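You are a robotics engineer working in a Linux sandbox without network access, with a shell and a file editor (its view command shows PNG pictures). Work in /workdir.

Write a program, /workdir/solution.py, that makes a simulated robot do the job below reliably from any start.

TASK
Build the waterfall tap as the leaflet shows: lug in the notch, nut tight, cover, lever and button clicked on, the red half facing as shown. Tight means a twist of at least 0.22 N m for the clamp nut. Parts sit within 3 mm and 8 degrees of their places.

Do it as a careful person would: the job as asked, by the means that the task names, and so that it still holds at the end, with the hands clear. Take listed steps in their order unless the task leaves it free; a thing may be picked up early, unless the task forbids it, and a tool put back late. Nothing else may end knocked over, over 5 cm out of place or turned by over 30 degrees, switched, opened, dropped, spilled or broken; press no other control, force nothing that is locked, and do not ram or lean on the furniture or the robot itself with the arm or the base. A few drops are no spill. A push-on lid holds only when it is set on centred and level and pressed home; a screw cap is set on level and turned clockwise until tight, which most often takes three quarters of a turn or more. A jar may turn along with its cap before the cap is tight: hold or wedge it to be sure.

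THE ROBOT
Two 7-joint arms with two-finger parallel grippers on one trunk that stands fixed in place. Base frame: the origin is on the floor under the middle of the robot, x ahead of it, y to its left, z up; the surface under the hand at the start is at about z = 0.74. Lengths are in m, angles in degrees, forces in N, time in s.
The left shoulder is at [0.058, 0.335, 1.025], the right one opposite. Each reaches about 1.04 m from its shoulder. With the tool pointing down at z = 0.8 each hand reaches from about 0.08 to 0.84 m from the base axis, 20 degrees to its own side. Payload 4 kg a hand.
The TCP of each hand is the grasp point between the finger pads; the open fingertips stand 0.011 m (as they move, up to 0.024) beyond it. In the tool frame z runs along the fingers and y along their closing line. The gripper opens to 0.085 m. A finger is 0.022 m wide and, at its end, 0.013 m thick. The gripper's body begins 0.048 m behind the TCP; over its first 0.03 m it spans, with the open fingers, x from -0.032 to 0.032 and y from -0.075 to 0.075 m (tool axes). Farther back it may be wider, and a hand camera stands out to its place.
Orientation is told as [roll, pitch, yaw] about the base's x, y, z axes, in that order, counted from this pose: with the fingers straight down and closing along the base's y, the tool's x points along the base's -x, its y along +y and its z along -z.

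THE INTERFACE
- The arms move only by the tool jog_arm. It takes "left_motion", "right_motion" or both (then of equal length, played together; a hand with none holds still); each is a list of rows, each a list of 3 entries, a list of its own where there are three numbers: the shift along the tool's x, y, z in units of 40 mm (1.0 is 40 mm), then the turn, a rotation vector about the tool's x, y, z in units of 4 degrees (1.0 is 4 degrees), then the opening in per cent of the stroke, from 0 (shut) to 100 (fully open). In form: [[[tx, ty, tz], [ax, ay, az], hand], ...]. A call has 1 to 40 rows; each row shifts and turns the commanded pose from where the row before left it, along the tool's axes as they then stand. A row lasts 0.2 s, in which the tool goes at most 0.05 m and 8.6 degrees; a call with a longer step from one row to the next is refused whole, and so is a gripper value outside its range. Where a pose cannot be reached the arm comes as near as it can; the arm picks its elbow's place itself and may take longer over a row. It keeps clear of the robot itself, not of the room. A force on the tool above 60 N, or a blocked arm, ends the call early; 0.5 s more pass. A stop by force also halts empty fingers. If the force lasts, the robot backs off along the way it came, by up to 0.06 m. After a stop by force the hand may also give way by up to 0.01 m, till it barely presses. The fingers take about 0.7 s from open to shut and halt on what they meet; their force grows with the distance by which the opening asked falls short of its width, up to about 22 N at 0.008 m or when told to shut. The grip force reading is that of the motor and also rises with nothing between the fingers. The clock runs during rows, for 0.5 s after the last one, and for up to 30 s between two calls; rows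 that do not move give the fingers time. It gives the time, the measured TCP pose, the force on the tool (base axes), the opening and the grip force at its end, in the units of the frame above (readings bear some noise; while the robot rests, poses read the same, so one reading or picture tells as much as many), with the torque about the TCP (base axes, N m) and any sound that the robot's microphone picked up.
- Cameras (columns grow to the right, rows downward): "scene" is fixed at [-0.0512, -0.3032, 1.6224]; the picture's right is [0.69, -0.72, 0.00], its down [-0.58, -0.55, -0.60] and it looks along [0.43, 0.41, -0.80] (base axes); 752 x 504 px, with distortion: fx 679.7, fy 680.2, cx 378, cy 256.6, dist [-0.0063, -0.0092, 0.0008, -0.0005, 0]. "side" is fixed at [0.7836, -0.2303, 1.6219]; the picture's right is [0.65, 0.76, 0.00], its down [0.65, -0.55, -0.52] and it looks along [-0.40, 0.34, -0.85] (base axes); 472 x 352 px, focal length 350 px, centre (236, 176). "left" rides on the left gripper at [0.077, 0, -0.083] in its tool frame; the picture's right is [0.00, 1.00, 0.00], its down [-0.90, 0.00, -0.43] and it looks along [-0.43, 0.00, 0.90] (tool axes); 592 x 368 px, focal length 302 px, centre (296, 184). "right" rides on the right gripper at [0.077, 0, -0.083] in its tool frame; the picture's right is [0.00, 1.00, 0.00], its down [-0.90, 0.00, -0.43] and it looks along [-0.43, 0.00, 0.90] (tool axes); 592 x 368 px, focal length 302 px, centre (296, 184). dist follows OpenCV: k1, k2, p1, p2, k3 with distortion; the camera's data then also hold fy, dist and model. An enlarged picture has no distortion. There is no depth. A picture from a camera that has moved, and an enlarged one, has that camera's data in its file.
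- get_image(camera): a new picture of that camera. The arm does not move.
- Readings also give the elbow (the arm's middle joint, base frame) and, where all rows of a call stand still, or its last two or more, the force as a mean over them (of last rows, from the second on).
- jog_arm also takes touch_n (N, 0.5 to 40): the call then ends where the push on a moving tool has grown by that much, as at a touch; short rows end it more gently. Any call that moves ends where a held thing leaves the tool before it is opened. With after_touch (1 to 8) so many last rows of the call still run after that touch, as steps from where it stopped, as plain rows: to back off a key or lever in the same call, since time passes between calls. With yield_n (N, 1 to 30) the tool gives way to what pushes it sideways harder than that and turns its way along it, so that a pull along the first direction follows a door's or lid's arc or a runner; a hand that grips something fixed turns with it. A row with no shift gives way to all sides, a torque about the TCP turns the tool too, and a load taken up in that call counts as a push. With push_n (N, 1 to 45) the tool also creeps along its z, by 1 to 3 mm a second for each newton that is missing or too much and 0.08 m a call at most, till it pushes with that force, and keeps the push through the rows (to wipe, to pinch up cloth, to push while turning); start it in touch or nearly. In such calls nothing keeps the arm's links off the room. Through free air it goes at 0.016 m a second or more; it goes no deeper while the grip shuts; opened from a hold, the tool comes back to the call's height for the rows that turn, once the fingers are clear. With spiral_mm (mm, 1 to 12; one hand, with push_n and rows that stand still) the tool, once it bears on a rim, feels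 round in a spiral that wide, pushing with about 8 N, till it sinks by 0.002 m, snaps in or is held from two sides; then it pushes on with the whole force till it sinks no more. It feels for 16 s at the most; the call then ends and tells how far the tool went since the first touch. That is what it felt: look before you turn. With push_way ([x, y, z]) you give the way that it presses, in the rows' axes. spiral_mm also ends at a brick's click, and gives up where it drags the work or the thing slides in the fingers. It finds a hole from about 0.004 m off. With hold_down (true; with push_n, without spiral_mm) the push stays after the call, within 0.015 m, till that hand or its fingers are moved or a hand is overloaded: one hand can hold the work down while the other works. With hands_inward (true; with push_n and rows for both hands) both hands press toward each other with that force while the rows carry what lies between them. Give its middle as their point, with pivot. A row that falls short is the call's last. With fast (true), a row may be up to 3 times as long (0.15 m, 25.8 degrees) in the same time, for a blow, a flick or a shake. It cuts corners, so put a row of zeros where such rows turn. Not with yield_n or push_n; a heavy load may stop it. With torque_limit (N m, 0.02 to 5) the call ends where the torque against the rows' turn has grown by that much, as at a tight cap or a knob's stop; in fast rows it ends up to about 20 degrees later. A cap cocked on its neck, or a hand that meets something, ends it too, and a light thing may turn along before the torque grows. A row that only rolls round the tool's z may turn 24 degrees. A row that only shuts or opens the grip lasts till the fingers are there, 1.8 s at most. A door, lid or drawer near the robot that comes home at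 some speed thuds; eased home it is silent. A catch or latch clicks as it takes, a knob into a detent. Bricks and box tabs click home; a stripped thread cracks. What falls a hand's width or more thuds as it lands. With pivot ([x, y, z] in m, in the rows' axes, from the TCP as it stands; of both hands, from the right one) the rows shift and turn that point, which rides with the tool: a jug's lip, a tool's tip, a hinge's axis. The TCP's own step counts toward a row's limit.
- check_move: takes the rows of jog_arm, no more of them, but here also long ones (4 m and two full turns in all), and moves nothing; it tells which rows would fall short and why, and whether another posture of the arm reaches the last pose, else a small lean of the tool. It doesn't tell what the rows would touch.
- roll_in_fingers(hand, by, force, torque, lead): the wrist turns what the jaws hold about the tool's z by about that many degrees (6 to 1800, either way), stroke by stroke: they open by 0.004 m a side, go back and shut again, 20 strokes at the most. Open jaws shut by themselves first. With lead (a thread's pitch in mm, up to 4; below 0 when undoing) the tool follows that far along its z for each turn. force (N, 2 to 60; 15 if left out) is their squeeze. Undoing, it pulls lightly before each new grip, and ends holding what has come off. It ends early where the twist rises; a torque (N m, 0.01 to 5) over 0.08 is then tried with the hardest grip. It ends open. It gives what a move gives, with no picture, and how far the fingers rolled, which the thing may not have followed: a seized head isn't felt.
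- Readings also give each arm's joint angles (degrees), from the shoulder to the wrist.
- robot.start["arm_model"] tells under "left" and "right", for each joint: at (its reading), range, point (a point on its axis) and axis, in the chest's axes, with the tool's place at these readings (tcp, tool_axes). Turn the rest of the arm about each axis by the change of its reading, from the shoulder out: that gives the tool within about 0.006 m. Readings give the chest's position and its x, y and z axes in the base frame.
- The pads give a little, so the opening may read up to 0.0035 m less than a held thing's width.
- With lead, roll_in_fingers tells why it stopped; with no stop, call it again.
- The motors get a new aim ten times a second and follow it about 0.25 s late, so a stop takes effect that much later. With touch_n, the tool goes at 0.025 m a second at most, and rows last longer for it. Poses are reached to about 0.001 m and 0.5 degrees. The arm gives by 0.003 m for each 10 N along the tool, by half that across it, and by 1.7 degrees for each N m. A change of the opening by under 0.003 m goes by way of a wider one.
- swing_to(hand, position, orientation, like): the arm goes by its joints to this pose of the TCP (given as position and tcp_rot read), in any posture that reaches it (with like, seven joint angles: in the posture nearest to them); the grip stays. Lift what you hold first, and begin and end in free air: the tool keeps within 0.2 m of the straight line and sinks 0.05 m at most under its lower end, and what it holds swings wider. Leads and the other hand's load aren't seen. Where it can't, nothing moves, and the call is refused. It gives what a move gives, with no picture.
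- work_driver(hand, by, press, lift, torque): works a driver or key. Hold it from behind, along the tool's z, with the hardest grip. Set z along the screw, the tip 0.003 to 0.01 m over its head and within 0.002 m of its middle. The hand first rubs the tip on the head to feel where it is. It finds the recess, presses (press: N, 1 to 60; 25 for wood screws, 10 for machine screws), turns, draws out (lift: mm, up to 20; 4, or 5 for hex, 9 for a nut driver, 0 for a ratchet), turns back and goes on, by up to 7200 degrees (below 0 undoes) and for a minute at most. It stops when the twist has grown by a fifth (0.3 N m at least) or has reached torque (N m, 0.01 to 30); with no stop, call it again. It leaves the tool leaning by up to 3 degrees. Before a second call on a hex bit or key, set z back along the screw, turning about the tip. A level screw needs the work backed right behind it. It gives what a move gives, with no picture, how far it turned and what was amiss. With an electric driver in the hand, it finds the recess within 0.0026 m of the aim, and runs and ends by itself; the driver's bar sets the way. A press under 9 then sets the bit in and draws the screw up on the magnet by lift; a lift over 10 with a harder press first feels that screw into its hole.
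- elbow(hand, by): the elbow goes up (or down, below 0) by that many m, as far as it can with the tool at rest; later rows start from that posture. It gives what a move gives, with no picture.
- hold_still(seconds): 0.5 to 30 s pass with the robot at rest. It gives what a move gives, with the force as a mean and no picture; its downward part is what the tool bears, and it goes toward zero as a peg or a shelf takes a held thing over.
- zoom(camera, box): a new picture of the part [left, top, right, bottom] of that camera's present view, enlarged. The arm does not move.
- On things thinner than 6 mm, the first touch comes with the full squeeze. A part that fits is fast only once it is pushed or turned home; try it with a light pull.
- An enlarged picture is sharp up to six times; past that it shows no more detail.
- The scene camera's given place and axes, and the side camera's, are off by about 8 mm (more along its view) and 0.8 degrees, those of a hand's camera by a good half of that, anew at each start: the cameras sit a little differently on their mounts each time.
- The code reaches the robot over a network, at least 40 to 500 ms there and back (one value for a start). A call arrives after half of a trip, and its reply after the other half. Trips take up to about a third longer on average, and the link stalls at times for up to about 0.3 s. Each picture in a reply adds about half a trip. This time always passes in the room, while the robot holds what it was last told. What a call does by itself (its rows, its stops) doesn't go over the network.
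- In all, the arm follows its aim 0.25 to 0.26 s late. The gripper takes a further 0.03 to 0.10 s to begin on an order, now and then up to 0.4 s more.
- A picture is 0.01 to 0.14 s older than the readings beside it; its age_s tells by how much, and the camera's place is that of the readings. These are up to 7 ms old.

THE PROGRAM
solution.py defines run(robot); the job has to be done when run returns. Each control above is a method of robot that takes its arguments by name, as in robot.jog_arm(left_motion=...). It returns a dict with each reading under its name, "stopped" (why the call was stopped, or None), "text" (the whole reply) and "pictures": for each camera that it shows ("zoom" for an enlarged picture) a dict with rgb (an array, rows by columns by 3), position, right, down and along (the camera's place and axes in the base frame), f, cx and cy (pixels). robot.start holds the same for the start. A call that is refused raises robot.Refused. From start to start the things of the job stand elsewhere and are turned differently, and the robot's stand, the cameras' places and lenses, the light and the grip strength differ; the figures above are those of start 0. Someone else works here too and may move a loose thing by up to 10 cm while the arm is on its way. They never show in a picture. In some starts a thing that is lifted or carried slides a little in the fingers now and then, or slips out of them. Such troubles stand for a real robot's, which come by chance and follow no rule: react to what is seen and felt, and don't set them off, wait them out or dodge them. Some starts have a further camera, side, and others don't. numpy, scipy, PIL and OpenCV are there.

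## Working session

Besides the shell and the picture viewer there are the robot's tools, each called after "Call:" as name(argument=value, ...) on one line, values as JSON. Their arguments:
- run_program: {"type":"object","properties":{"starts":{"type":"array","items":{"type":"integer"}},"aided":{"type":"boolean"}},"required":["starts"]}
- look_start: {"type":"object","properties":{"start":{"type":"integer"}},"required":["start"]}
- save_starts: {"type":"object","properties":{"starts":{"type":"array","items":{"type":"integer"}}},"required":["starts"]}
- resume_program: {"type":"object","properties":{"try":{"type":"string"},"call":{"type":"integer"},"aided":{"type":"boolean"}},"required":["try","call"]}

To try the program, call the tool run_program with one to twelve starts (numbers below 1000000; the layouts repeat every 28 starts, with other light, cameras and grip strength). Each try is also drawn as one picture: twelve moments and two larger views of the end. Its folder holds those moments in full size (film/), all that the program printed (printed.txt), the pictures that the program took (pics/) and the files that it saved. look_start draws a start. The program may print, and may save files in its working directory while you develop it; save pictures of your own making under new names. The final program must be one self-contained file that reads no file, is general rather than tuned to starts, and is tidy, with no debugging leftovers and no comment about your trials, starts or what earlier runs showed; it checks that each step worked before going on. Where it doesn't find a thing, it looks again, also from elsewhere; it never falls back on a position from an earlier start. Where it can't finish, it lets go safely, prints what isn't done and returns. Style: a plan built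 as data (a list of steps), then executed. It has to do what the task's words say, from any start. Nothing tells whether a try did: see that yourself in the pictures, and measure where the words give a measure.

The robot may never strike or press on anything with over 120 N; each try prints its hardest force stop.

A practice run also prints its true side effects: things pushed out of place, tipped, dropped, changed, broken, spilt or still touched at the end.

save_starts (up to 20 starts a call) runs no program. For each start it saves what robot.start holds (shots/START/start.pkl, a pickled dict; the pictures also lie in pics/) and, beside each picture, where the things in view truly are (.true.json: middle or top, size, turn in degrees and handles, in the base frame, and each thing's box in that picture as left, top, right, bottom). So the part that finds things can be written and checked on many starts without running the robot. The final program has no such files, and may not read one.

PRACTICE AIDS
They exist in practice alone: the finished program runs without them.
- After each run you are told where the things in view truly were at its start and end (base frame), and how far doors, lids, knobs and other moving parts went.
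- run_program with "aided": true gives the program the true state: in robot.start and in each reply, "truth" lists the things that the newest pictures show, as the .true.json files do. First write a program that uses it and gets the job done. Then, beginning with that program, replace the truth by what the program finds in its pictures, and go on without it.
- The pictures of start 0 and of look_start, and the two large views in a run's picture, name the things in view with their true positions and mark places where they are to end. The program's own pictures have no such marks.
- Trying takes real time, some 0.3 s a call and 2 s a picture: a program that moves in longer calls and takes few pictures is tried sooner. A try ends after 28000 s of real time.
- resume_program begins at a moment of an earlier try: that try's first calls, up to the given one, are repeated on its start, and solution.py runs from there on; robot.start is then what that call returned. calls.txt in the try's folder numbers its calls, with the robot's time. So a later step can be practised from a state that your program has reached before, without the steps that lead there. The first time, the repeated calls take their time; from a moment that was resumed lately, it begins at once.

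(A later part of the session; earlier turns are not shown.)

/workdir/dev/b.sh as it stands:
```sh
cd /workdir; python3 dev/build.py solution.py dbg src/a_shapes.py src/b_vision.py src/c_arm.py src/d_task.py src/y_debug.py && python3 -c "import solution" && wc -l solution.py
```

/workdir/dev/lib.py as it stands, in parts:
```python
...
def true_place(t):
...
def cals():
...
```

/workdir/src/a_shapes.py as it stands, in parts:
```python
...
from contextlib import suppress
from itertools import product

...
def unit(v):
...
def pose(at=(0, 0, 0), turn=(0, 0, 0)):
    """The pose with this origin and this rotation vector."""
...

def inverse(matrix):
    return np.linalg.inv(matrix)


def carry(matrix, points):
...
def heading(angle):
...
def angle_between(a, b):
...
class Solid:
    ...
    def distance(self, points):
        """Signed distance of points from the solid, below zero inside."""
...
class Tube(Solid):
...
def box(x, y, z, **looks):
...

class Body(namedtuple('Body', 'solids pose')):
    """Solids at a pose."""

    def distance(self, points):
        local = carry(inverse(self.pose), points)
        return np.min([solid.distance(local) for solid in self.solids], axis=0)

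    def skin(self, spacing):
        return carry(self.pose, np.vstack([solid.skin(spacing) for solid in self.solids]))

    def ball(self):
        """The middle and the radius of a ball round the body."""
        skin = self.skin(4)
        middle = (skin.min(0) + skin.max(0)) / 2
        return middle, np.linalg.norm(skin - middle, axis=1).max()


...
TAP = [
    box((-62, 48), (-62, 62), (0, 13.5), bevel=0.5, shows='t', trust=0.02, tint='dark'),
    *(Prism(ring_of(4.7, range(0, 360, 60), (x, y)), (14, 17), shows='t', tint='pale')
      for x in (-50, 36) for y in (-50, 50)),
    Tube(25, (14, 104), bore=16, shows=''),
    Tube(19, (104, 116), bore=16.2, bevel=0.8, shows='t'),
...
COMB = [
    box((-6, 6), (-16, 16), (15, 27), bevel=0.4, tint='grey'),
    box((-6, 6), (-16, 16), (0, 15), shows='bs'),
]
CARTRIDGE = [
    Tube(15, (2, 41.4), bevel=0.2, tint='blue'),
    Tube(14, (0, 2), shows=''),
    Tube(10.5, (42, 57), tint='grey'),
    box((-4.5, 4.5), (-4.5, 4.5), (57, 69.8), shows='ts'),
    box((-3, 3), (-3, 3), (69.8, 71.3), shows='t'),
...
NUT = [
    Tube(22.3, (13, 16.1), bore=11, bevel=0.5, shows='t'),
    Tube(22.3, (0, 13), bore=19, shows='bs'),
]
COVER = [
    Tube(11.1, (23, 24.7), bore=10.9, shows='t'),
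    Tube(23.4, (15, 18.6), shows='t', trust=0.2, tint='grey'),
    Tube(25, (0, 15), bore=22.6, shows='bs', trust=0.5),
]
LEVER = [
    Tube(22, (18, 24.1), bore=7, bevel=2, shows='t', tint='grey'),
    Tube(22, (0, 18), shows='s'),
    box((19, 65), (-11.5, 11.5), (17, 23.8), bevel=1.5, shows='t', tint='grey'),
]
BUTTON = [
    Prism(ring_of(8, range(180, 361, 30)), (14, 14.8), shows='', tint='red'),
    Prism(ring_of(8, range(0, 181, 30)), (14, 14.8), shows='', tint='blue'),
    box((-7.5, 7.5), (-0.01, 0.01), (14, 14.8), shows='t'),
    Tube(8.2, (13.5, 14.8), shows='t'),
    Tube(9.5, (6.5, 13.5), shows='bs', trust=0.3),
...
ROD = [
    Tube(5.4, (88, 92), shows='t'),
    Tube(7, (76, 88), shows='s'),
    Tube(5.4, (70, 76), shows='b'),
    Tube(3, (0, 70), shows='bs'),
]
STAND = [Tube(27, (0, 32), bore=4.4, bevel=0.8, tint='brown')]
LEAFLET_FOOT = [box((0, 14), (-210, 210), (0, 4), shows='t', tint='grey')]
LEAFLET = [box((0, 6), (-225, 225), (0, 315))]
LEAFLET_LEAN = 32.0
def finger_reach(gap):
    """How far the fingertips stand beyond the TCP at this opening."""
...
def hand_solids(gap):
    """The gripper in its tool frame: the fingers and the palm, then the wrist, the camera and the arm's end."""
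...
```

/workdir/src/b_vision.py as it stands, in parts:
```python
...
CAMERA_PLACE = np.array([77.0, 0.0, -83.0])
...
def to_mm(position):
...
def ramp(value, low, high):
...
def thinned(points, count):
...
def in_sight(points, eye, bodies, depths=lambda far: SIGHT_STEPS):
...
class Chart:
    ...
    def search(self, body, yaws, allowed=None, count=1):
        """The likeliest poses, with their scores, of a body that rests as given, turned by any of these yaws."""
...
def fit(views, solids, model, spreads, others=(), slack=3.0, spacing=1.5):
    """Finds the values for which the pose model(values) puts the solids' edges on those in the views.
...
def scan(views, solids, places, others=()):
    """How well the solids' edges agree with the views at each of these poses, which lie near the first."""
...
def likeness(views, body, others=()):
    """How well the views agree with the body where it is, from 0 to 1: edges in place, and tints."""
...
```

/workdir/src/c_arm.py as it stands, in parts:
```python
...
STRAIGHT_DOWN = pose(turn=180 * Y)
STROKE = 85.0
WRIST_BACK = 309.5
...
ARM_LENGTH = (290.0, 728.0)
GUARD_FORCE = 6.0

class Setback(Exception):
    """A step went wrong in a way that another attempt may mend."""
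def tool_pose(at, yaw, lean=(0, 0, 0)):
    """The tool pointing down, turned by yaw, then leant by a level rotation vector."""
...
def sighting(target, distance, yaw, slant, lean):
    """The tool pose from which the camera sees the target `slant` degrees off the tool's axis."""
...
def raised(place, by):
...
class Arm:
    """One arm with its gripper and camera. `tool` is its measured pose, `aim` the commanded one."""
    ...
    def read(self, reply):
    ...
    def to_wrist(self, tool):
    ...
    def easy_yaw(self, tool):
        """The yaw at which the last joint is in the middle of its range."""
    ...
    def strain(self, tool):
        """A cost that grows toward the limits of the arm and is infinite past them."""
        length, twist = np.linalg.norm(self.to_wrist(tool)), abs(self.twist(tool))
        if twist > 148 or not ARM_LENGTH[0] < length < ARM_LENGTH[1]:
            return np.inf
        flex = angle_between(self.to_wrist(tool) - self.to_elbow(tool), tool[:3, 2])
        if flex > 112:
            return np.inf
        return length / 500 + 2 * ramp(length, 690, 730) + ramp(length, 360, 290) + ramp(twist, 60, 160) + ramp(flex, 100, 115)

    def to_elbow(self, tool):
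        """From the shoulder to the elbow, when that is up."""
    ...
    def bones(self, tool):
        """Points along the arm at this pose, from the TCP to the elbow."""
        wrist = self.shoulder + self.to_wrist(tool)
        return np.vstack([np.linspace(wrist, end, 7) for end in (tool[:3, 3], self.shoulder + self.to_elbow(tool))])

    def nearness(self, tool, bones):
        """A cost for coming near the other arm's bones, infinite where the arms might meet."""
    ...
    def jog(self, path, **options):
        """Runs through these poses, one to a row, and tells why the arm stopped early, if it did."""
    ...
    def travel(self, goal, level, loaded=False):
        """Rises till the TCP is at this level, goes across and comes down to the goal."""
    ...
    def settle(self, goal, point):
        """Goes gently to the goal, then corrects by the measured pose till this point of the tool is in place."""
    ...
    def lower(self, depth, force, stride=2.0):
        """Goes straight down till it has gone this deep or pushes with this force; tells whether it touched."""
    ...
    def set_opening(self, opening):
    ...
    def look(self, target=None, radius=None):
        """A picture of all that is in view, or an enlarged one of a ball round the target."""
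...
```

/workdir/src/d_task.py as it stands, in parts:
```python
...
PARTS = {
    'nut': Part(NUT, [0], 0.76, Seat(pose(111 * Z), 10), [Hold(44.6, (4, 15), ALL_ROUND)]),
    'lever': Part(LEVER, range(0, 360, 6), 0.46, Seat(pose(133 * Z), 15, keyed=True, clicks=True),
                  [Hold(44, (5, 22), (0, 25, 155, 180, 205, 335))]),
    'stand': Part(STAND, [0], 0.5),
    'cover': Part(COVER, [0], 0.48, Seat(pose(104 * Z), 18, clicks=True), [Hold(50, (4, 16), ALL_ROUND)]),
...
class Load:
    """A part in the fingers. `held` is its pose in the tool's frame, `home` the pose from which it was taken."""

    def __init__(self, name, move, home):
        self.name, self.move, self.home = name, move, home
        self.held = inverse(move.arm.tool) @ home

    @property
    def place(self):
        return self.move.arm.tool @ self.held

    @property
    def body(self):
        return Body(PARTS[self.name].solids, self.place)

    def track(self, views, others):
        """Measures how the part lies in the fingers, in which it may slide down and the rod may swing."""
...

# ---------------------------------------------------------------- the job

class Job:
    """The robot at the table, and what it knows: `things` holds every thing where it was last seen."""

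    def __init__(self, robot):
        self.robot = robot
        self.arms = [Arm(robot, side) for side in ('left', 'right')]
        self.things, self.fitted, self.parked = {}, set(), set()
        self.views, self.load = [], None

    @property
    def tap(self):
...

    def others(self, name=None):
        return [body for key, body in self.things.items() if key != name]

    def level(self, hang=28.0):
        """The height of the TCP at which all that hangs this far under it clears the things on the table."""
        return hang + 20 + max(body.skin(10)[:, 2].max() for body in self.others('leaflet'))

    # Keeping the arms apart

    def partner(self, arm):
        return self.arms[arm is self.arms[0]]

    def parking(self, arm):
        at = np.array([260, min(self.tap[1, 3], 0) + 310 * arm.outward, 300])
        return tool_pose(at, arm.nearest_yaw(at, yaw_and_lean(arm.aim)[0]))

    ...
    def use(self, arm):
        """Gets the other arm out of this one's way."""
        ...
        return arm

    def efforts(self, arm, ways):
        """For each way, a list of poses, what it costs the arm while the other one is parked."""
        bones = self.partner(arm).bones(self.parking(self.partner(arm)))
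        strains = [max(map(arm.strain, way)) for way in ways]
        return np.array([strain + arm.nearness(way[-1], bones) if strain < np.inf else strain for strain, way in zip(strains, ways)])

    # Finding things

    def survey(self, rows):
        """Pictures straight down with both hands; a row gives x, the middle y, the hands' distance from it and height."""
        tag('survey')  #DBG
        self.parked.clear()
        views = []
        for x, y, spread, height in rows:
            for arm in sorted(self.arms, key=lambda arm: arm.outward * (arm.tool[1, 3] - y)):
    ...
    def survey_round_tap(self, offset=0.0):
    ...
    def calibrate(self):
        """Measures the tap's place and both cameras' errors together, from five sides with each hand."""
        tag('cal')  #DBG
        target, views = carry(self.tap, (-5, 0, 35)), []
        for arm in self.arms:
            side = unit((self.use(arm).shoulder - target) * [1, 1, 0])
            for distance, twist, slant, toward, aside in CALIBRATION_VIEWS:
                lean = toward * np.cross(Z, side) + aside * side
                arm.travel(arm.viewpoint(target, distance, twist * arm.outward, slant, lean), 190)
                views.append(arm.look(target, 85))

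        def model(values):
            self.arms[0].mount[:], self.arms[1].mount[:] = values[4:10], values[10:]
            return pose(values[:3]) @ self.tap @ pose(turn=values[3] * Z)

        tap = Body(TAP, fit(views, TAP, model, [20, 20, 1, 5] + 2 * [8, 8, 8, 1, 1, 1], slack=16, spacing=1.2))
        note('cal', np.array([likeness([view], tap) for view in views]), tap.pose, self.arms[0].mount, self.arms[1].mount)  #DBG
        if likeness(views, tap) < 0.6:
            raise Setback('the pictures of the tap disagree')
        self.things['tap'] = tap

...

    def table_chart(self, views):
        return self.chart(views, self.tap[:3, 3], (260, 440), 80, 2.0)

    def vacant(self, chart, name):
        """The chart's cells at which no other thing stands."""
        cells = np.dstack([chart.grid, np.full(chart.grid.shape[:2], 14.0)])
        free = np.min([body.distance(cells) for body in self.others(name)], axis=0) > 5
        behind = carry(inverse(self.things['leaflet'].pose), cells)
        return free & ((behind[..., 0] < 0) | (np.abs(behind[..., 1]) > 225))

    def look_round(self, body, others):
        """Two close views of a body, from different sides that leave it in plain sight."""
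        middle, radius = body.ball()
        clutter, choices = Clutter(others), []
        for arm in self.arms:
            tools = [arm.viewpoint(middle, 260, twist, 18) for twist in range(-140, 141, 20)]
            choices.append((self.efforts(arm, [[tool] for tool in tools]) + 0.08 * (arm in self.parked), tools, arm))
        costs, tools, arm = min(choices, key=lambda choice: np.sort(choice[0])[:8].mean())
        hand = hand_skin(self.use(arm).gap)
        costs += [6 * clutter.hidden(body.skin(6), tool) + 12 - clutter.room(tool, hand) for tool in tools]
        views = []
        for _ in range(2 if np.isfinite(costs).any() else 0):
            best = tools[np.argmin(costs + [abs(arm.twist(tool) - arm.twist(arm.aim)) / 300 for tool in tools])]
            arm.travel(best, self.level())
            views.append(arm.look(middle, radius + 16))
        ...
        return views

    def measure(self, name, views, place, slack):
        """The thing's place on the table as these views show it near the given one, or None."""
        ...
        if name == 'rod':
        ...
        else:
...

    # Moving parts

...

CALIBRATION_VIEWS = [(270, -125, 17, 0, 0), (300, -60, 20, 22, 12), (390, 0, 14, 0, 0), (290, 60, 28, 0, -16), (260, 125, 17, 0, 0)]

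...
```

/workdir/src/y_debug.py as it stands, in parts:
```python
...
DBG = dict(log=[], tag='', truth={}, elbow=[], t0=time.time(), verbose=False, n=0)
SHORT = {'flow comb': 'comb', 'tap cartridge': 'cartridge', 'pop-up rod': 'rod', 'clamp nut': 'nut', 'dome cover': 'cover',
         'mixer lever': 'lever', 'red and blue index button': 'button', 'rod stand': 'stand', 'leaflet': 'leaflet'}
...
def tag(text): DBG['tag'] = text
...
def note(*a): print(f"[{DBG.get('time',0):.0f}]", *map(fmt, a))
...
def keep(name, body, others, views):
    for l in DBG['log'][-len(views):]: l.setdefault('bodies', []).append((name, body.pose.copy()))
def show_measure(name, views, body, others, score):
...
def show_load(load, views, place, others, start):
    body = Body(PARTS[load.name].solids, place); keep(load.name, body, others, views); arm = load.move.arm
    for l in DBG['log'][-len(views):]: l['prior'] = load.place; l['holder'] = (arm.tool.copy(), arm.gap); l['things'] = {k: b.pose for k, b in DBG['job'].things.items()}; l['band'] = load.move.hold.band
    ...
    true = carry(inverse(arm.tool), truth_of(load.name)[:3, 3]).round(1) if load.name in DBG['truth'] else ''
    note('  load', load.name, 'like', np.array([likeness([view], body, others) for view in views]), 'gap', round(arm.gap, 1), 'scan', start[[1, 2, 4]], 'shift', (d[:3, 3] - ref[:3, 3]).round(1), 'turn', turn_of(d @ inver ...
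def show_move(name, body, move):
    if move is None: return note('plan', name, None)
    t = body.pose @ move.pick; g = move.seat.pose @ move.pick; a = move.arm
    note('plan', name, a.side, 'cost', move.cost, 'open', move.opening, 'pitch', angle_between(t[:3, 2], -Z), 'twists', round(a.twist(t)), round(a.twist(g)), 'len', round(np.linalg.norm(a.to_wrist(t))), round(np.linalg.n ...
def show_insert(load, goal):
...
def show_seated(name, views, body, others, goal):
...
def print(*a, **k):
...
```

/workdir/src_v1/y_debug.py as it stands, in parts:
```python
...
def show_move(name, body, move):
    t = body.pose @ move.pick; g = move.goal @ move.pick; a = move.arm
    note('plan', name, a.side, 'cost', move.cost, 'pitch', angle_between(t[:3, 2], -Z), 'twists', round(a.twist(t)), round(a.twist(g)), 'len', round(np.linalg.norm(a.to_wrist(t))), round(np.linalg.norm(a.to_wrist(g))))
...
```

```bash
cd /workdir; cp -r src src_v2; python3 - <<'E'
p='src/c_arm.py'; s=open(p).read()
s=s.replace('''        if flex > 112:
            return np.inf
        return length / 500 + 2 * ramp(length, 690, 730) + ramp(length, 360, 290) + ramp(twist, 60, 160) + ramp(flex, 100, 115)
''','''        if not 15 < flex < 112 or min(tool[0, 3], carry(tool, -WRIST_BACK * Z)[0]) < TRUNK_FRONT:
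            return np.inf
        return (length / 500 + 2 * ramp(length, 690, 730) + ramp(length, 360, 290) + ramp(twist, 60, 160)
                + ramp(flex, 100, 115) + ramp(flex, 45, 15))
''')
s=s.replace("GUARD_FORCE = 6.0","TRUNK_FRONT = 190.0\nGUARD_FORCE = 6.0")
s=s.replace('''        """Points along the arm at this pose, from the TCP to the elbow."""
        wrist = self.shoulder + self.to_wrist(tool)
        return np.vstack([np.linspace(wrist, end, 7) for end in (tool[:3, 3], self.shoulder + self.to_elbow(tool))])''','''        """Points along the arm at this pose, from the palm to the elbow."""
        ends = carry(tool, -70 * Z), self.shoulder + self.to_elbow(tool)
        return np.vstack([np.linspace(self.shoulder + self.to_wrist(tool), end, 7) for end in ends])''')
open(p,'w').write(s)

p='src/a_shapes.py'; s=open(p).read()
s=s.replace('''class Body(''','''def about(point, turn):
    """A turn by this rotation vector about a point."""
    return pose(point, turn) @ pose(np.negative(point))


class Body(''') if False else s
s=s.replace('''def inverse(''','''def about(point, turn):
    """The turn by this rotation vector about a point."""
    return pose(point, turn) @ pose(np.negative(point))


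def inverse(''')
s=s.replace("STAND = [",'''LYING_CARTRIDGE = [*CARTRIDGE[:3], Tube(5, (57, 71), shows='')]
STAND = [''')
s=s.replace("TAP = [\n    box((-62, 48), (-62, 62), (0, 13.5),","PLATE_HEIGHT = 13.5\nTAP = [\n    box((-62, 48), (-62, 62), (0, PLATE_HEIGHT),")
open(p,'w').write(s)
E
cat > src/d_parts.py <<'E'


# ---------------------------------------------------------------- the parts and how to hold them

Hold = namedtuple('Hold', 'width band spins')
Hold.__doc__ = """The fingers shut to `width` on a band of heights, at any of these turns about the part's z."""

Rest = namedtuple('Rest', 'solids yaws match holds tilt pose', defaults=[(), 0, pose()])
Rest.__doc__ = """A way in which a thing rests on the table, with its z `tilt` degrees off the vertical.
It is sought at these yaws and counts as found from a likeness of `match`."""

Seat = namedtuple('Seat', 'poses entry clicks keyed tilt', defaults=[False, False, 0])
Seat.__doc__ = """Poses in which a part may be put down; it first meets the seat `entry` higher.
On a keyed seat it matters which way the part faces."""

Move = namedtuple('Move', 'cost arm hold opening pick goal seat')

ALL_ROUND = range(0, 360, 15)
FINE_YAWS = range(0, 360, 6)
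LEVEL = (0, 180)


def tilted(tilt, middle, height):
    """A part tilted about its y, with the point `middle` of its axis this high over the origin."""
    return pose(height * Z, tilt * Y) @ pose(-middle * Z)


def on_tap(at, yaws):
    return [pose(at, yaw * Z) for yaw in yaws]


RESTS = {
    'nut': [Rest(NUT, [0], 0.76, [Hold(44.6, (4, 15), ALL_ROUND)]),
            Rest(NUT, FINE_YAWS, 0.6, [Hold(44.6, (2, 14), LEVEL)], 90, tilted(90, 8, 22.3)),
            Rest(NUT, [0], 0.7, [Hold(44.6, (2, 14), ALL_ROUND)], 180, tilted(180, 16.1, 0))],
    'lever': [Rest(LEVER, FINE_YAWS, 0.46, [Hold(44, (5, 22), (0, 25, 155, 180, 205, 335))])],
    'stand': [Rest(STAND, [0], 0.5)],
    'cover': [Rest(COVER, [0], 0.48, [Hold(50, (4, 16), ALL_ROUND)]),
              Rest(COVER, FINE_YAWS, 0.45, [Hold(50, (2, 15), LEVEL)], 90, tilted(90, 10, 25)),
              Rest(COVER, [0], 0.45, [Hold(50, (2, 15), ALL_ROUND)], 180, tilted(180, 24.7, 0))],
    'cartridge': [Rest(CARTRIDGE, range(0, 360, 12), 0.48, [Hold(21, (44, 57), ALL_ROUND)]),
                  Rest(LYING_CARTRIDGE, FINE_YAWS, 0.45, [Hold(30, (4, 28), LEVEL)], 90, tilted(90, 25, 15))],
    'button': [Rest(BUTTON, range(0, 360, 12), 0.44, [Hold(19, (7, 14), ALL_ROUND)]),
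               Rest(BUTTON, range(0, 360, 12), 0.4, [Hold(19, (3, 14), LEVEL)], 90, tilted(90, 8, 9.5)),
               Rest(BUTTON, [0], 0.4, [Hold(19, (6, 13), ALL_ROUND)], 180, tilted(180, 14.8, 0))],
    'comb': [Rest(COMB, range(0, 180, 10), 0.46, [Hold(12, (16, 27), (90, 270)), Hold(32, (16.5, 27), LEVEL)]),
             Rest(COMB, FINE_YAWS, 0.45, [Hold(32, (3, 27), LEVEL)], 90, tilted(90, 13.5, 6)),
             Rest(COMB, range(0, 180, 10), 0.45, [Hold(32, (0, 25), LEVEL)], 180, tilted(180, 27, 0))],
    'rod': [Rest(ROD, [0], 0.3, [Hold(14, (77, 90), ALL_ROUND)]),
            Rest(ROD, range(0, 360, 3), 0.3, [Hold(14, (70, 88), LEVEL)], 90, tilted(87, 50, 5.6))],
}
SEATS = {
    'comb': Seat(on_tap((75, 0, 62), LEVEL), 14),
    'cartridge': Seat(on_tap(76 * Z, [0]), 40, keyed=True),
    'nut': Seat(on_tap(111 * Z, ALL_ROUND), 10),
    'cover': Seat(on_tap(104 * Z, ALL_ROUND), 18, clicks=True),
    'lever': Seat(on_tap(133 * Z, [0]), 15, clicks=True, keyed=True),
    'button': Seat(on_tap(151 * Z, [0]), 6, clicks=True, keyed=True),
    'rod': Seat(on_tap((-42, 0, 14), ALL_ROUND), 39),
}
ROD_IN_STAND = pose(4 * Z)
ROD_RELEASE = 20.0
NUT_TRAVEL = 6.0
PAD_HALF_WIDTH = 11.0
FINGER_PLAYS = (16.0, 8.0)
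PITCHES = (0, 12, 24, 32, 42, 52, 66, 78, 90, 104, 116, 128, 138, 148, 165, 180)
MOST_LEAN = 58
HOVER = 70.0


def grasps(hold, tilts):
    """Tool poses, with their costs, on a part that is taken and put down at these tilts.
    The fingers close along its y, and a corner of the pads is at an end of the band."""
    reach, band = finger_reach(hold.width), np.outer(np.linspace(*hold.band, 25), Z)
    for pitch, side, across in product(PITCHES, (1, -1), range(-13, 18, 3)):
        leans = np.abs(np.subtract(tilts, pitch))
        if leans.max() > MOST_LEAN or side < 0 and pitch in LEVEL:
            continue
        upper = 1 if pitch <= 90 else -1
        corner = side * upper * PAD_HALF_WIDTH, 0, reach
        grasp = tool_pose((-side * across, 0, hold.band[upper < 0]), 0, -side * pitch * Y) @ pose(np.negative(corner))
        x, _, z = carry(inverse(grasp), band).T
        covered = (np.abs(x) < PAD_HALF_WIDTH + 0.1) & (z < reach + 0.1)
        length = covered.mean() * np.ptp(hold.band)
        if length > 3.5 and (abs(x[covered].mean()) < 7 or 20 < pitch < 160):
            off_middle = abs(x[covered].mean()) / (4 + min(pitch, 180 - pitch) / 4)
            yield leans.sum() / 20 + 2.5 * (1 - covered.mean()) + off_middle + 0.3 * (side * pitch > 0), grasp


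def way_out(tool, lift):
    """From a grasp straight up by `lift`, then back along the fingers."""
    return [tool, raised(tool, lift), raised(tool, lift) @ pose(-HOVER * Z)]


@lru_cache
def hand_skin(gap):
    solids = hand_solids(gap)
    return np.vstack([Body(solids[:10], pose()).skin(4), Body(solids[10:], pose()).skin(10)])


def both_ways(most, step):
    """Steps from -most to most, zero first."""
    return sorted(np.arange(-most, most + step / 2, step), key=abs)


class Clutter:
    """Everything that a hand must keep clear of, as points."""

    def __init__(self, bodies):
        self.bodies = bodies
        skins = [body.skin(12 if body.solids is LEAFLET else 4) for body in bodies]
        self.tree = cKDTree(np.vstack(skins))
        self.owners = np.repeat(np.arange(len(bodies)), [len(skin) for skin in skins])

    def room(self, tool, hand):
        """The distance of the hand's skin from the nearest thing, up to 12 mm."""
        skin = carry(tool, hand)
        far, nearest = self.tree.query(skin, distance_upper_bound=14)
        near = far < min(14, far.min() + 4)
        return min([12, *(self.bodies[i].distance(skin[near]).min() for i in set(self.owners[nearest[near]]))])

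    def crowding(self, tool, lift, hand):
        """A cost for the hand's way to and from this pose, infinite where it would touch a thing or the table."""
        _, lifted, hover = way_out(tool, lift)
        way = [raised(tool, 6), lifted, lifted @ pose(-HOVER / 3 * Z), lifted @ pose(-HOVER / 1.5 * Z), hover]
        if carry(tool, hand)[:, 2].min() < 1.9 or self.room(tool, hand) < 0.7:
            return np.inf
        room = min(self.room(place, hand) for place in way)
        return np.inf if room < 2.5 else 4 * ramp(room, 6.5, 2.5) ** 2 + ramp(room, 12, 6)

    def hidden(self, points, tool):
        """The share of these points that the camera can't see from this tool pose."""
        return 1 - in_sight(points, carry(tool, CAMERA_PLACE), self.bodies).mean()


class Load:
    """A part in the fingers. `held` is its pose in the tool's frame, `home` the pose from which it was taken."""

    def __init__(self, name, rest, move, home):
        self.name, self.rest, self.move, self.home = name, rest, move, home
        self.arm, self.held = move.arm, inverse(move.arm.tool) @ home

    @property
    def place(self):
        return self.arm.tool @ self.held

    @property
    def body(self):
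        return Body(self.rest.solids, self.place)

    def tool_for(self, goal, above=0.0):
        return raised(goal, above) @ inverse(self.held)

    def track(self, views, others):
        """Measures how the part lies in the fingers, in which it may slide down and the rod may swing.
        The first view is the holding hand's own."""
        solids, tool, place = self.rest.solids, self.arm.tool, self.place
        pinch = carry(place, np.mean(self.move.hold.band) * Z)
        swing = 8.0 if self.name == 'rod' else 0.0

        def model(values):
            return pose(values[0] * tool[:3, 1] + values[1] * Z) @ about(pinch, tool[:3, :2] @ values[2:]) @ place

        grid = np.array(list(product(both_ways(1.5, 0.5), np.r_[0:-10:-0.6, 0.6:4:0.6], [0], both_ways(swing, 0.5))))
        scores = scan(views, solids, [model(values) for values in grid], others)
        start = grid[np.argmax(scores - 0.003 * np.abs(grid).sum(1))]
        seen = fit(views if swing else views[:1], solids, lambda values: model(start + values),
                   (0.5, 0.5, 0.01 + swing / 30, 0.01 + swing / 8), others, slack=0.5, spacing=0.8)
        show_load(self, views, seen, others, start)  #DBG
        if likeness(views, Body(solids, seen), others) < 0.5 * self.rest.match:
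            raise Setback(f'the {self.name} is not seen in the fingers')
        self.held = inverse(tool) @ seen
E
python3 - <<'E'
s=open('/workdir/src_v2/d_task.py').read()
a=s.index("# ---------------------------------------------------------------- the job"); s="\n\n"+s[a:]
def cut(start,end,new):
    global s
    a=s.index(start); b=s.index(end,a); s=s[:a]+new+s[b:]
cut("    def __init__(self, robot):","    @property\n    def tap",'''    def __init__(self, robot):
        self.robot = robot
        self.arms = [Arm(robot, side) for side in ('left', 'right')]
        self.things, self.rests, self.parked = {}, {}, set()
        self.views, self.load = [], None

''')
cut("    def level(","    # Keeping the arms apart",'''    def go(self, arm, goal):
        """Takes a hand, and what it holds, over the things on the table to a pose."""
        loaded = self.load is not None and self.load.arm is arm
        points = hand_skin(STROKE / 4)
        if loaded:
            points = np.vstack([points, Body(self.load.rest.solids, self.load.held).skin(8)])
        hang = max(-(points @ tool[2, :3]).min() for tool in (arm.aim, goal, STRAIGHT_DOWN))
        arm.travel(goal, hang + 22 + max(body.skin(10)[:, 2].max() for body in self.others('leaflet')), loaded)

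''')
s=s.replace("arm.travel(best, self.level())","self.go(arm, best)").replace("hand_skin(self.use(arm).gap)","hand_skin(self.use(arm).opening)")
cut("    def table_chart(","    def look_round(",'''    def table_chart(self, views):
        return self.chart(views, self.tap[:3, 3], (260, 440), 80, 2.0)

    def vacant(self, chart, name, floor):
        """The chart's cells at which a thing may rest on this floor: the table, or the tap's plate."""
        cells = np.dstack([chart.grid, np.full(chart.grid.shape[:2], floor + 12.0)])
        free = np.min([body.distance(cells) for body in self.others(name)], axis=0) > 4
        behind = carry(inverse(self.things['leaflet'].pose), cells)
        free &= (behind[..., 0] < 0) | (np.abs(behind[..., 1]) > 225)
        return free & (Body(TAP[:1], self.tap).distance(cells - (floor + 5) * Z) < 0) if floor else free

''')
cut("    def measure(","    # Moving parts",'''    def measure(self, name, rest, views, place, slack):
        """How far the likeness of a thing that rests near this place passes its match, and the thing as seen."""
        others, middle = self.others(name), (place @ inverse(rest.pose))[:3, 3]
        if name == 'rod' and not rest.tilt:
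            model, spreads = lambda v: place @ pose([*v[:2], 0]) @ about(15 * Z, [*v[2:], 0]), (0.3, 0.3, 3, 3)
        else:
            model, spreads = lambda v: pose([*v[:2], 0]) @ about(middle, v[2] * Z) @ place, (3, 3, 8 if len(rest.yaws) > 1 else 0.01)
        body = Body(rest.solids, fit(views, rest.solids, model, spreads, others, slack, spacing=1.0))
        score = likeness(views, body, others)
        show_measure(name, views, body, others, score)  #DBG
        return score - rest.match, body

    def identify(self, name, rests, guess, floor=0.0):
        """Looks closely at a body's place and tells whether the thing lies there in any of these rests."""
        views = self.look_round(guess, self.others(name))
        if not views:
            return False
        chart, found = self.chart(views, guess.ball()[0], 12 + 12 * any(rest.tilt for rest in rests), 80, 0.8), []
        for rest in rests:
            (_, place), = chart.search(Body(rest.solids, raised(rest.pose, floor)), rest.yaws)
            found.append((*self.measure(name, rest, views, place, 2.0), rest))
        margin, body, rest = max(found, key=lambda entry: entry[0])
        if margin > 0:
            self.things[name], self.rests[name] = body, rest
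            if name == 'stand':
                self.see_rod(views)
        return margin > 0

    def see_rod(self, views):
        rest = RESTS['rod'][0]
        margin, body = self.measure('rod', rest, views, self.things['stand'].pose @ ROD_IN_STAND, 5.0)
        if margin > 0:
            self.things['rod'], self.rests['rod'] = body, rest

    def locate(self, name, chart, rests, floors):
        """Looks closely at the likeliest places of a thing on the chart till one of them holds it."""
        tag('find ' + name)  #DBG
        guesses = [(score, Body(rest.solids, place), floor) for rest in rests for floor in floors
                   for score, place in chart.search(Body(rest.solids, raised(rest.pose, floor)), rest.yaws,
                                                    self.vacant(chart, name, floor), count=3)]
        tried = []
        for _, guess, floor in sorted(guesses, key=lambda entry: -entry[0]):
            middle = guess.ball()[0] * [1, 1, 0] + 3 * floor * Z
            if len(tried) < 2 + len(rests) and all(np.linalg.norm(middle - other) > 20 for other in tried):
                tried.append(middle)
                if self.identify(name, rests, guess, floor):
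                    return True
        return False

    def find(self, name):
        """Seeks a thing in new pictures of the whole table, however it may lie."""
        for offset in (0, 40, -30):
            chart = self.table_chart(self.survey_round_tap(offset))
            rests = RESTS[name]
            if name == 'rod':
                rests = rests[1:]
                self.locate('stand', chart, RESTS['stand'], [0.0])
            if name in self.things or self.locate(name, chart, rests, (0.0, PLATE_HEIGHT)):
                return
        raise Setback(f'the {name} is not in sight')

    def find_parts(self):
        chart = self.table_chart(self.views)
        for name, rests in RESTS.items():
            if name not in self.things and (name == 'rod' or not self.locate(name, chart, rests[:1], [0.0])):
                self.find(name)

''')
cut("    # Moving parts","CALIBRATION_VIEWS =",'''    # Planning moves

    def seat_on_tap(self, name, above=0.0):
        seat = SEATS[name]
        return seat._replace(poses=[raised(self.tap @ place, above) for place in seat.poses], entry=seat.entry - above)

    def seat_on_table(self, name, rest):
        """Poses in this rest at the two clearest places on the table near the part."""
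        spots = carry(self.tap, [(x, y, 0) for x in (-40, 0, 40) for y in (-270, -220, -170, -120, 120, 170, 220, 270)]) * [1, 1, 0]
        clearance = np.min([body.distance(spots + 10 * Z) for body in self.others(name)], axis=0)
        costs = np.linalg.norm(spots - self.things[name].pose[:3, 3], axis=1) / 6 - np.minimum(clearance, 110)
        poses = [pose(spot, yaw * Z) @ rest.pose for spot in spots[np.argsort(costs)[:2]] for yaw in range(0, 360, 30)]
        return Seat(poses, 16.0, tilt=rest.tilt)

    def lift(self, name):
        """How far a part must rise before it is free."""
        return 16.0 + 26.0 * (name == 'rod' and not self.rests[name].tilt)

    def plan_move(self, name, seat):
        """The best arm and grasp with which to take a part from where it is to a seat, or None."""
        body, rest, clutter = self.things[name], self.rests[name], Clutter(self.others(name))
        skin, known = thinned(body.skin(4), 40), {}

        def costs_at(tool, lift, opening, watched):
            """The cost for each arm of a visit to this pose."""
            key = opening, *np.round(tool[:3], 2).flat
            if key not in known:
                way = way_out(tool, lift)
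                costs = np.array([self.effort(arm, way) for arm in self.arms])
                if costs.min() < np.inf:
                    costs += clutter.crowding(tool, lift, hand_skin(opening))
                if costs.min() < np.inf and watched:
                    costs += 6 * clutter.hidden(skin, way[-1])
                known[key] = costs
            return known[key]

        options = [(cost + rank + (FINGER_PLAYS[0] - play) / 4, hold, hold.width + play, grasp)
                   for rank, hold in enumerate(rest.holds) for cost, grasp in grasps(hold, (rest.tilt, seat.tilt))
                   for play in FINGER_PLAYS]
        best = Move(np.inf, *[None] * 6)
        for cost, hold, opening, grasp in sorted(options, key=lambda option: option[0]):
            if cost + 2.5 > best.cost:
                break
            picks = [pose(turn=spin * Z) @ grasp for spin in hold.spins]
            for pick in picks:
                taking = cost + costs_at(body.pose @ pick, self.lift(name), opening, True)
                for goal in seat.poses if taking.min() + 1 < best.cost else ():
                    put = goal @ (pick if seat.keyed else picks[0])
                    totals = taking + costs_at(put, seat.entry, opening, False)
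                    if totals.min() < best.cost:
                        best = Move(totals.min(), self.arms[totals.argmin()], hold, opening, pick, put @ inverse(pick), seat)
        show_move(name, body, best)  #DBG
        return best if best.arm else None

    def plan_fitting(self, name):
        """A move that takes a part to its seat; the rod may be let go early where the hand can't follow it."""
        if self.rests[name].tilt and name != 'rod':
            return None
        move = self.plan_move(name, self.seat_on_tap(name))
        return self.plan_move(name, self.seat_on_tap(name, ROD_RELEASE)) if name == 'rod' and not move else move

    # Moving parts

    def pick_up(self, name, move):
        tag('pick ' + name)  #DBG
        arm, rest, lift = self.use(move.arm), self.rests[name], self.lift(name)
        arm.opening = move.opening
        self.go(arm, way_out(self.things[name].pose @ move.pick, lift)[-1])
        expected = self.things.pop(name)
        margin, body = self.measure(name, rest, self.watch([arm], expected), expected.pose, 4.0)
        if margin < -0.05:
            raise Setback(f'the {name} is no longer where it was')
        at, lifted, _ = way_out(body.pose @ move.pick, lift)
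        arm.move(lifted, stride=5.0, touch_n=GUARD_FORCE)
        arm.settle(at, finger_reach(move.hold.width) * Z)
        arm.set_opening(0)
        if abs(arm.gap + 1 - move.hold.width) > 4:
            raise Setback(f'the fingers missed the {name}')
        self.load = Load(name, rest, move, body.pose)
        _, lifted, hover = way_out(arm.aim, lift)
        arm.move(lifted, stride=4.0)
        arm.move(hover, stride=15.0)

    def set_down(self, goal, entry):
        """Carries the load to a pose at which it rests, and lets it go there."""
        load = self.load
        tag('set down ' + load.name)  #DBG
        self.go(self.use(load.arm), load.tool_for(goal, entry + 20))
        load.arm.settle(load.tool_for(goal, entry), load.held[:3, 3])
        load.arm.lower(entry + 4, 3.0, stride=1.5)
        self.let_go(entry)

    def let_go(self, lift):
        move, self.load = self.load.move, None
        move.arm.set_opening(move.opening)
        move.arm.move(*way_out(move.arm.aim, lift)[1:], stride=10.0)

    def relay(self, name):
        """Moves a part to a clear place on the table, a quarter turn nearer to upright if it can."""
        rests = RESTS[name]
        now = self.rests[name].tilt // 90
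        for rest in rests[max(now - 1, name == 'rod'):now + 1]:
            move = self.plan_move(name, self.seat_on_table(name, rest))
            if move:
                self.pick_up(name, move)
                self.set_down(move.goal, move.seat.entry)
                if not self.identify(name, rests[name == 'rod':], Body(rest.solids, move.goal)):
                    self.find(name)
                return
        raise Setback(f'no grasp reaches the {name}')

    def post_witness(self):
        """Brings the free hand's camera to where it sees the load from the side; gives the arms that see it.
        The shiny rod shows well only against the dark plate."""
        holder, body = self.load.arm, self.load.body
        arm, middle = self.partner(holder), body.ball()[0]
        hand, bones, holding = hand_skin(arm.opening), holder.bones(holder.tool), Body(hand_solids(holder.gap), holder.tool)
        clutter, skin = Clutter(self.others() + [holding]), thinned(body.skin(4), 60)
        if self.load.name == 'rod':
            skin = carry(body.pose, np.outer(np.arange(-12, 22, 3), Z))

        def cost(tool):
            effort = arm.strain(tool) + arm.nearness(tool, bones)
            if effort == np.inf or clutter.room(tool, hand) < 12 or holding.distance(carry(tool, hand)).min() < 40:
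                return np.inf
            eye = carry(tool, CAMERA_PLACE)
            sight = unit(middle - eye)
            effort += 4 * clutter.hidden(skin, tool) + abs(sight @ holder.tool[:3, 0]) + 2 * abs(sight[2])
            if self.load.name == 'rod':
                backdrop = eye + (skin - eye) * (eye[2] - PLATE_HEIGHT / 2) / (eye[2] - skin[:, 2:])
                effort += 8 * (Body(TAP[:1], self.tap).distance(backdrop) > 0).mean()
            return effort

        tools = [sighting(middle, distance, side + 180, 22, lean * np.cross(Z, heading(side)))
                 for side in arm.outward * np.arange(60, 151, 15) for lean in (12, 20, 30) for distance in (380, 450)]
        tools += [about(carry(tool, CAMERA_PLACE), -20 * Y) @ tool for tool in tools]
        costs = [cost(tool) for tool in tools]
        note('  witness', min(costs), np.argmin(costs), tools[np.argmin(costs)][:3, 3])  #DBG
        if min(costs) < np.inf:
            self.parked.discard(arm)
            with suppress(Setback):
                arm.travel(tools[np.argmin(costs)], 260)
                return [holder, arm]
        return [holder]

    @staticmethod
    def watch(arms, body):
        middle, radius = body.ball()
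        return [arm.look(middle, radius + 10) for arm in arms]

    def track_load(self, watchers):
        arm = self.load.arm
        self.load.track(self.watch(watchers, self.load.body), self.others() + [Body(hand_solids(arm.gap)[:11], arm.tool)])

    def insert(self):
        """Carries the load over its seat and feels it home; gives the arms that see it there."""
        load = self.load
        arm, goal, seat = load.arm, load.move.goal, load.move.seat
        tag('insert ' + load.name)  #DBG
        self.go(arm, load.tool_for(goal, seat.entry + 15))
        watchers = self.post_witness()
        arm.clicked = False

        def is_home():
            miss = load.place[:3, 3] - goal[:3, 3]
            show_insert(load, goal)  #DBG
            return miss[2] < (3.5 if seat.clicks else 2.5) and np.linalg.norm(miss[:2]) < 3.5

        for _ in range(3):
            for _ in range(2 if load.name == 'rod' else 1):
                self.track_load(watchers)
                arm.settle(load.tool_for(goal, seat.entry + 3), load.held[:3, 3])
            for feel in range(1 if load.name == 'rod' else 3):
                if feel:
                    arm.jog([arm.aim] * 3, push_n=8, spiral_mm=3, push_way=(-arm.aim[2, :3]).tolist())
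                arm.lower(load.place[2, 3] - goal[2, 3] + 4, 4.0)
                self.track_load(watchers)
                if is_home() and (not seat.clicks or self.press_home(arm)):
                    return watchers
            arm.move(raised(arm.aim, goal[2, 3] + seat.entry + 12 - load.place[2, 3]), stride=4.0)
        raise Setback(f'the {load.name} does not go in')

    @staticmethod
    def press_home(arm):
        """Presses on the load till it has clicked, and tells whether it has."""
        for force in (8.0, 14.0):
            arm.lower(10, force, stride=1.0)
            if arm.clicked:
                break
        return arm.clicked

    def inspect(self, name, goal, watchers):
        """Checks in the pictures that a part sits on its seat."""
        tag('seated ' + name)  #DBG
        rest, seat, others = RESTS[name][0], SEATS[name], self.others(name)
        views = self.watch(watchers, Body(rest.solids, goal))
        places = [raised(goal, by) for by in np.r_[0:seat.entry + 3:0.5, -0.5:-3:-0.5]]
        start = places[scan(views, rest.solids, places, others).argmax()]
        spreads = (0.5, 0.5, 1, *[3 if name == 'rod' else 0.3] * 2, 3 if seat.keyed else 0.01)
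        body = Body(rest.solids, fit(views, rest.solids, lambda v: start @ pose(v[:3], v[3:]), spreads, others, 1.5, 1.0))
        show_seated(name, views, body, others, goal)  #DBG
        self.things[name], self.rests[name] = Body(rest.solids, goal), rest

    def fit_part(self, name):
        if name not in self.things:
            self.find(name)
        for _ in range(5):
            move = self.plan_fitting(name)
            if move:
                break
            self.relay(name)
        else:
            raise Setback(f'no grasp takes the {name} to its seat')
        self.pick_up(name, move)
        watchers = self.insert()
        self.let_go(move.seat.entry)
        self.inspect(name, raised(move.goal, move.seat.entry - SEATS[name].entry), watchers)

    def tighten_nut(self):
        tag('tighten')  #DBG
        nut, hold = self.things['nut'], RESTS['nut'][0].holds[0]
        at = carry(nut.pose, (hold.band[0] + finger_reach(hold.width)) * Z)
        arm = self.use(min(self.arms, key=lambda a: np.linalg.norm(a.shoulder - at) + 40 * (a in self.parked)))
        tool = tool_pose(at, arm.easy_yaw(tool_pose(at, 0)))
        arm.opening = hold.width + FINGER_PLAYS[0]
        self.go(arm, raised(tool, 30))
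        arm.settle(tool, 20 * Z)
        for _ in range(4):
            arm.read(self.robot.roll_in_fingers(hand=arm.side, by=1800, force=22, torque=0.3, lead=1.5))
            print(arm.reply['text'][:100].split('\\n')[0], arm.reply['stopped'], arm.tool[:3, 3] - at)  #DBG
            if 'rose to the torque' in arm.reply['text']:
                break
        arm.aim, arm.opening = arm.tool, arm.gap
        arm.move(raised(arm.aim, 70), stride=15.0)
        self.inspect('nut', raised(nut.pose, -NUT_TRAVEL), [arm])

    def recover(self):
        """Brings the hands back to a state from which a step can begin."""
        tag('recover')  #DBG
        load = self.load
        if load and load.arm.gap > load.move.hold.width - 5:
            with suppress(Setback):
                self.set_down(load.home, self.lift(load.name))
        self.load = None
        for arm in self.arms:
            if arm not in self.parked and arm.tool[2, 3] < 230:
                with suppress(Setback):
                    arm.set_opening(max(arm.gap + FINGER_PLAYS[1], 20))
                    arm.move(raised(arm.aim, 16), raised(arm.aim, 16) @ pose(-40 * Z), stride=10.0)


''')
cut("    def efforts(","    # Finding things",'''    def effort(self, arm, way):
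        """What it costs the arm to pass through these poses while the other one is parked."""
        strain = arm.strain(way[0])
        if strain == np.inf:
            return strain
        partner = self.partner(arm)
        return max([strain, *map(arm.strain, way[1:])]) + arm.nearness(way[-1], partner.bones(self.parking(partner)))

''')
s=s.replace("choices.append((self.efforts(arm, [[tool] for tool in tools]) + 0.08 * (arm in self.parked), tools, arm))","choices.append((np.array([self.effort(arm, [tool]) + 0.08 * (arm in self.parked) for tool in tools]), tools, arm))")
s=s.replace("CALIBRATION_VIEWS = [(270, -125, 17, 0, 0), (300, -60, 20, 22, 12), (390, 0, 14, 0, 0), (290, 60, 28, 0, -16), (260, 125, 17, 0, 0)]",
"CALIBRATION_VIEWS = [(270, -125, 17, 0, 0), (300, -60, 20, 22, 12), (390, 0, 14, 0, 0), (290, 60, 28, 0, -16), (260, 125, 17, 0, 0),\n                     (400, 130, 22, 10, 24)]")
s=s.replace("lean = toward * np.cross(Z, side) + aside * side","lean = toward * np.cross(Z, side) + aside * arm.outward * side").replace("from five sides","from six sides")
open('/workdir/src/e_task.py','w').write(s)
p='/workdir/src/a_shapes.py'; s=open(p).read(); s=s.replace("from itertools","from functools import lru_cache\nfrom itertools"); open(p,'w').write(s)
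p='/workdir/src/y_debug.py'; s=open(p).read()
s=s.replace("Body(PARTS[load.name].solids, place)","Body(load.rest.solids, place)").replace("start[[1, 2, 4]]","start[[0, 1, 3]]").replace("if move is None:","if move.arm is None:").replace("g = move.seat.pose @ move.pick","g = move.goal @ move.pick").replace("'pitch', angle_between(t[:3, 2], -Z),","'leans', round(angle_between(t[:3, 2], -Z)), round(angle_between(g[:3, 2], -Z)), 'tcp', move.pick[:3, 3].round(1),")
s=s.replace("l.setdefault('bodies', []).append((name, body.pose.copy()))","l.setdefault('bodies', []).append((name, body.pose.copy())); l['things'] = {k: b.pose for k, b in DBG['job'].things.items()}")
open(p,'w').write(s)
E
rm src/d_task.py; sed -i 's#src/d_task.py#src/d_parts.py src/e_task.py $1#' dev/b.sh; cat dev/b.sh; sh dev/b.sh
cat > dev/plan1.py <<'E'
exec(open('dev/lib.py').read())
exec(open('src/d_parts.py').read()); exec(open('src/e_task.py').read()); exec(open('src/y_debug.py').read()); print=_print
class R: pass
def shot_truth(n):
    T={}
    for f in glob.glob(f'shots/{n}/**/*.true.json',recursive=True):
        d=json.load(open(f))
        for t in (d if isinstance(d,list) else d.get('things',[])): T[SHORT[t['name']]]=t
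    return T
def mkjob(r,T):
    n=int(r.split('start')[1]); rb=R(); rb.start=pickle.load(open(f'shots/{n%28}/start.pkl','rb'))
    job=Job(rb); D,V,_=load(r,lambda t:False); tr=dict(D['truth'],**shot_truth(n%28)); job.things['tap']=Body(TAP,T); DBG['job']=job
    t=tr['leaflet']; job.things['leaflet']=Body(LEAFLET,pose(to_mm(t['centre'])*[1,1,0],(t['yaw']+90)*Z)@pose(-96.5*X)@pose(turn=LEAFLET_LEAN*Y))
    for k in RESTS: job.things[k]=Body(RESTS[k][0].solids,true_place(tr[k])); job.rests[k]=RESTS[k][0]
    return job
def one(r):
    job=mkjob(r,C[r][0]); o=r[9:]; t0=time.time()
    globals()['show_move']=lambda *a:None
    for k in SEATS:
        m=job.plan_fitting(k)
        if m: t=job.things[k].pose@m.pick; o+=f" | {k[:3]} {m.arm.side[0]} {m.cost:.1f}{' tight' if m.opening-m.hold.width<10 else ''} p{angle_between(t[:3,2],-Z):.0f}"+(' high' if m.seat.entry!=SEATS[k].entry else '')
        else: o+=f' | {k} NONE'
        job.things[k]=Body(RESTS[k][0].solids,raised(job.seat_on_tap(k).poses[0],-6*(k=='nut')))
    return o+f' {time.time()-t0:.0f}s'
if __name__=='__main__':
    C=cals(); todo={int(r.split('start')[1]):r for r in C}
    from multiprocessing import Pool
    for o in Pool(2).map(one,[todo[int(n)] for n in sys.argv[1].split(',')] if len(sys.argv)>1 else [todo[n] for n in sorted(todo)],1): print(o)
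E
export OMP_NUM_THREADS=1 OPENBLAS_NUM_THREADS=1; time python3 dev/plan1.py 0,6,8,13,16,19
```

```text
cd /workdir; python3 dev/build.py solution.py dbg src/a_shapes.py src/b_vision.py src/c_arm.py src/d_parts.py src/e_task.py $1 src/y_debug.py && python3 -c "import solution" && wc -l solution.py
1550 solution.py
start0 | com l 5.1 p12 | car l 2.4 p0 | nut l 2.4 p0 | cov l 2.6 p0 | lev r 2.7 p0 | but r 3.1 p0 | rod l 4.5 p0 10s
start6 | com l 5.0 p12 | car l 3.0 p0 | nut l 2.5 p0 | cov l 2.7 p0 | lev r 2.5 p0 | but r 3.3 p0 | rod l 5.2 p0 14s
start8 | com r 3.2 p0 | car l 3.1 p0 | nut l 5.0 p12 | cov r 2.3 p0 | lev r 2.4 p0 | but r 7.0 p12 | rod l 4.7 p0 22s
start13 | com l 4.2 p0 | car r 2.6 p0 | nut l 2.4 p0 | cov r 2.5 p0 | lev r 2.5 p0 | but r 3.1 p0 | rod l 4.6 p0 12s
start16 | com r 3.5 p0 | car l 5.3 p12 | nut r 3.5 p0 | cov r 2.9 p0 | lev r 3.4 p0 | but r 10.2 p52 | rod NONE 116s
start19 | com r 3.4 p0 | car l 3.7 p0 | nut l 2.6 p0 | cov r 2.7 p0 | lev r 2.6 p0 | but r 10.2 p12 | rod l 4.9 p0 26s
real	2m22.668s
user	3m19.211s
sys	0m0.277s
```

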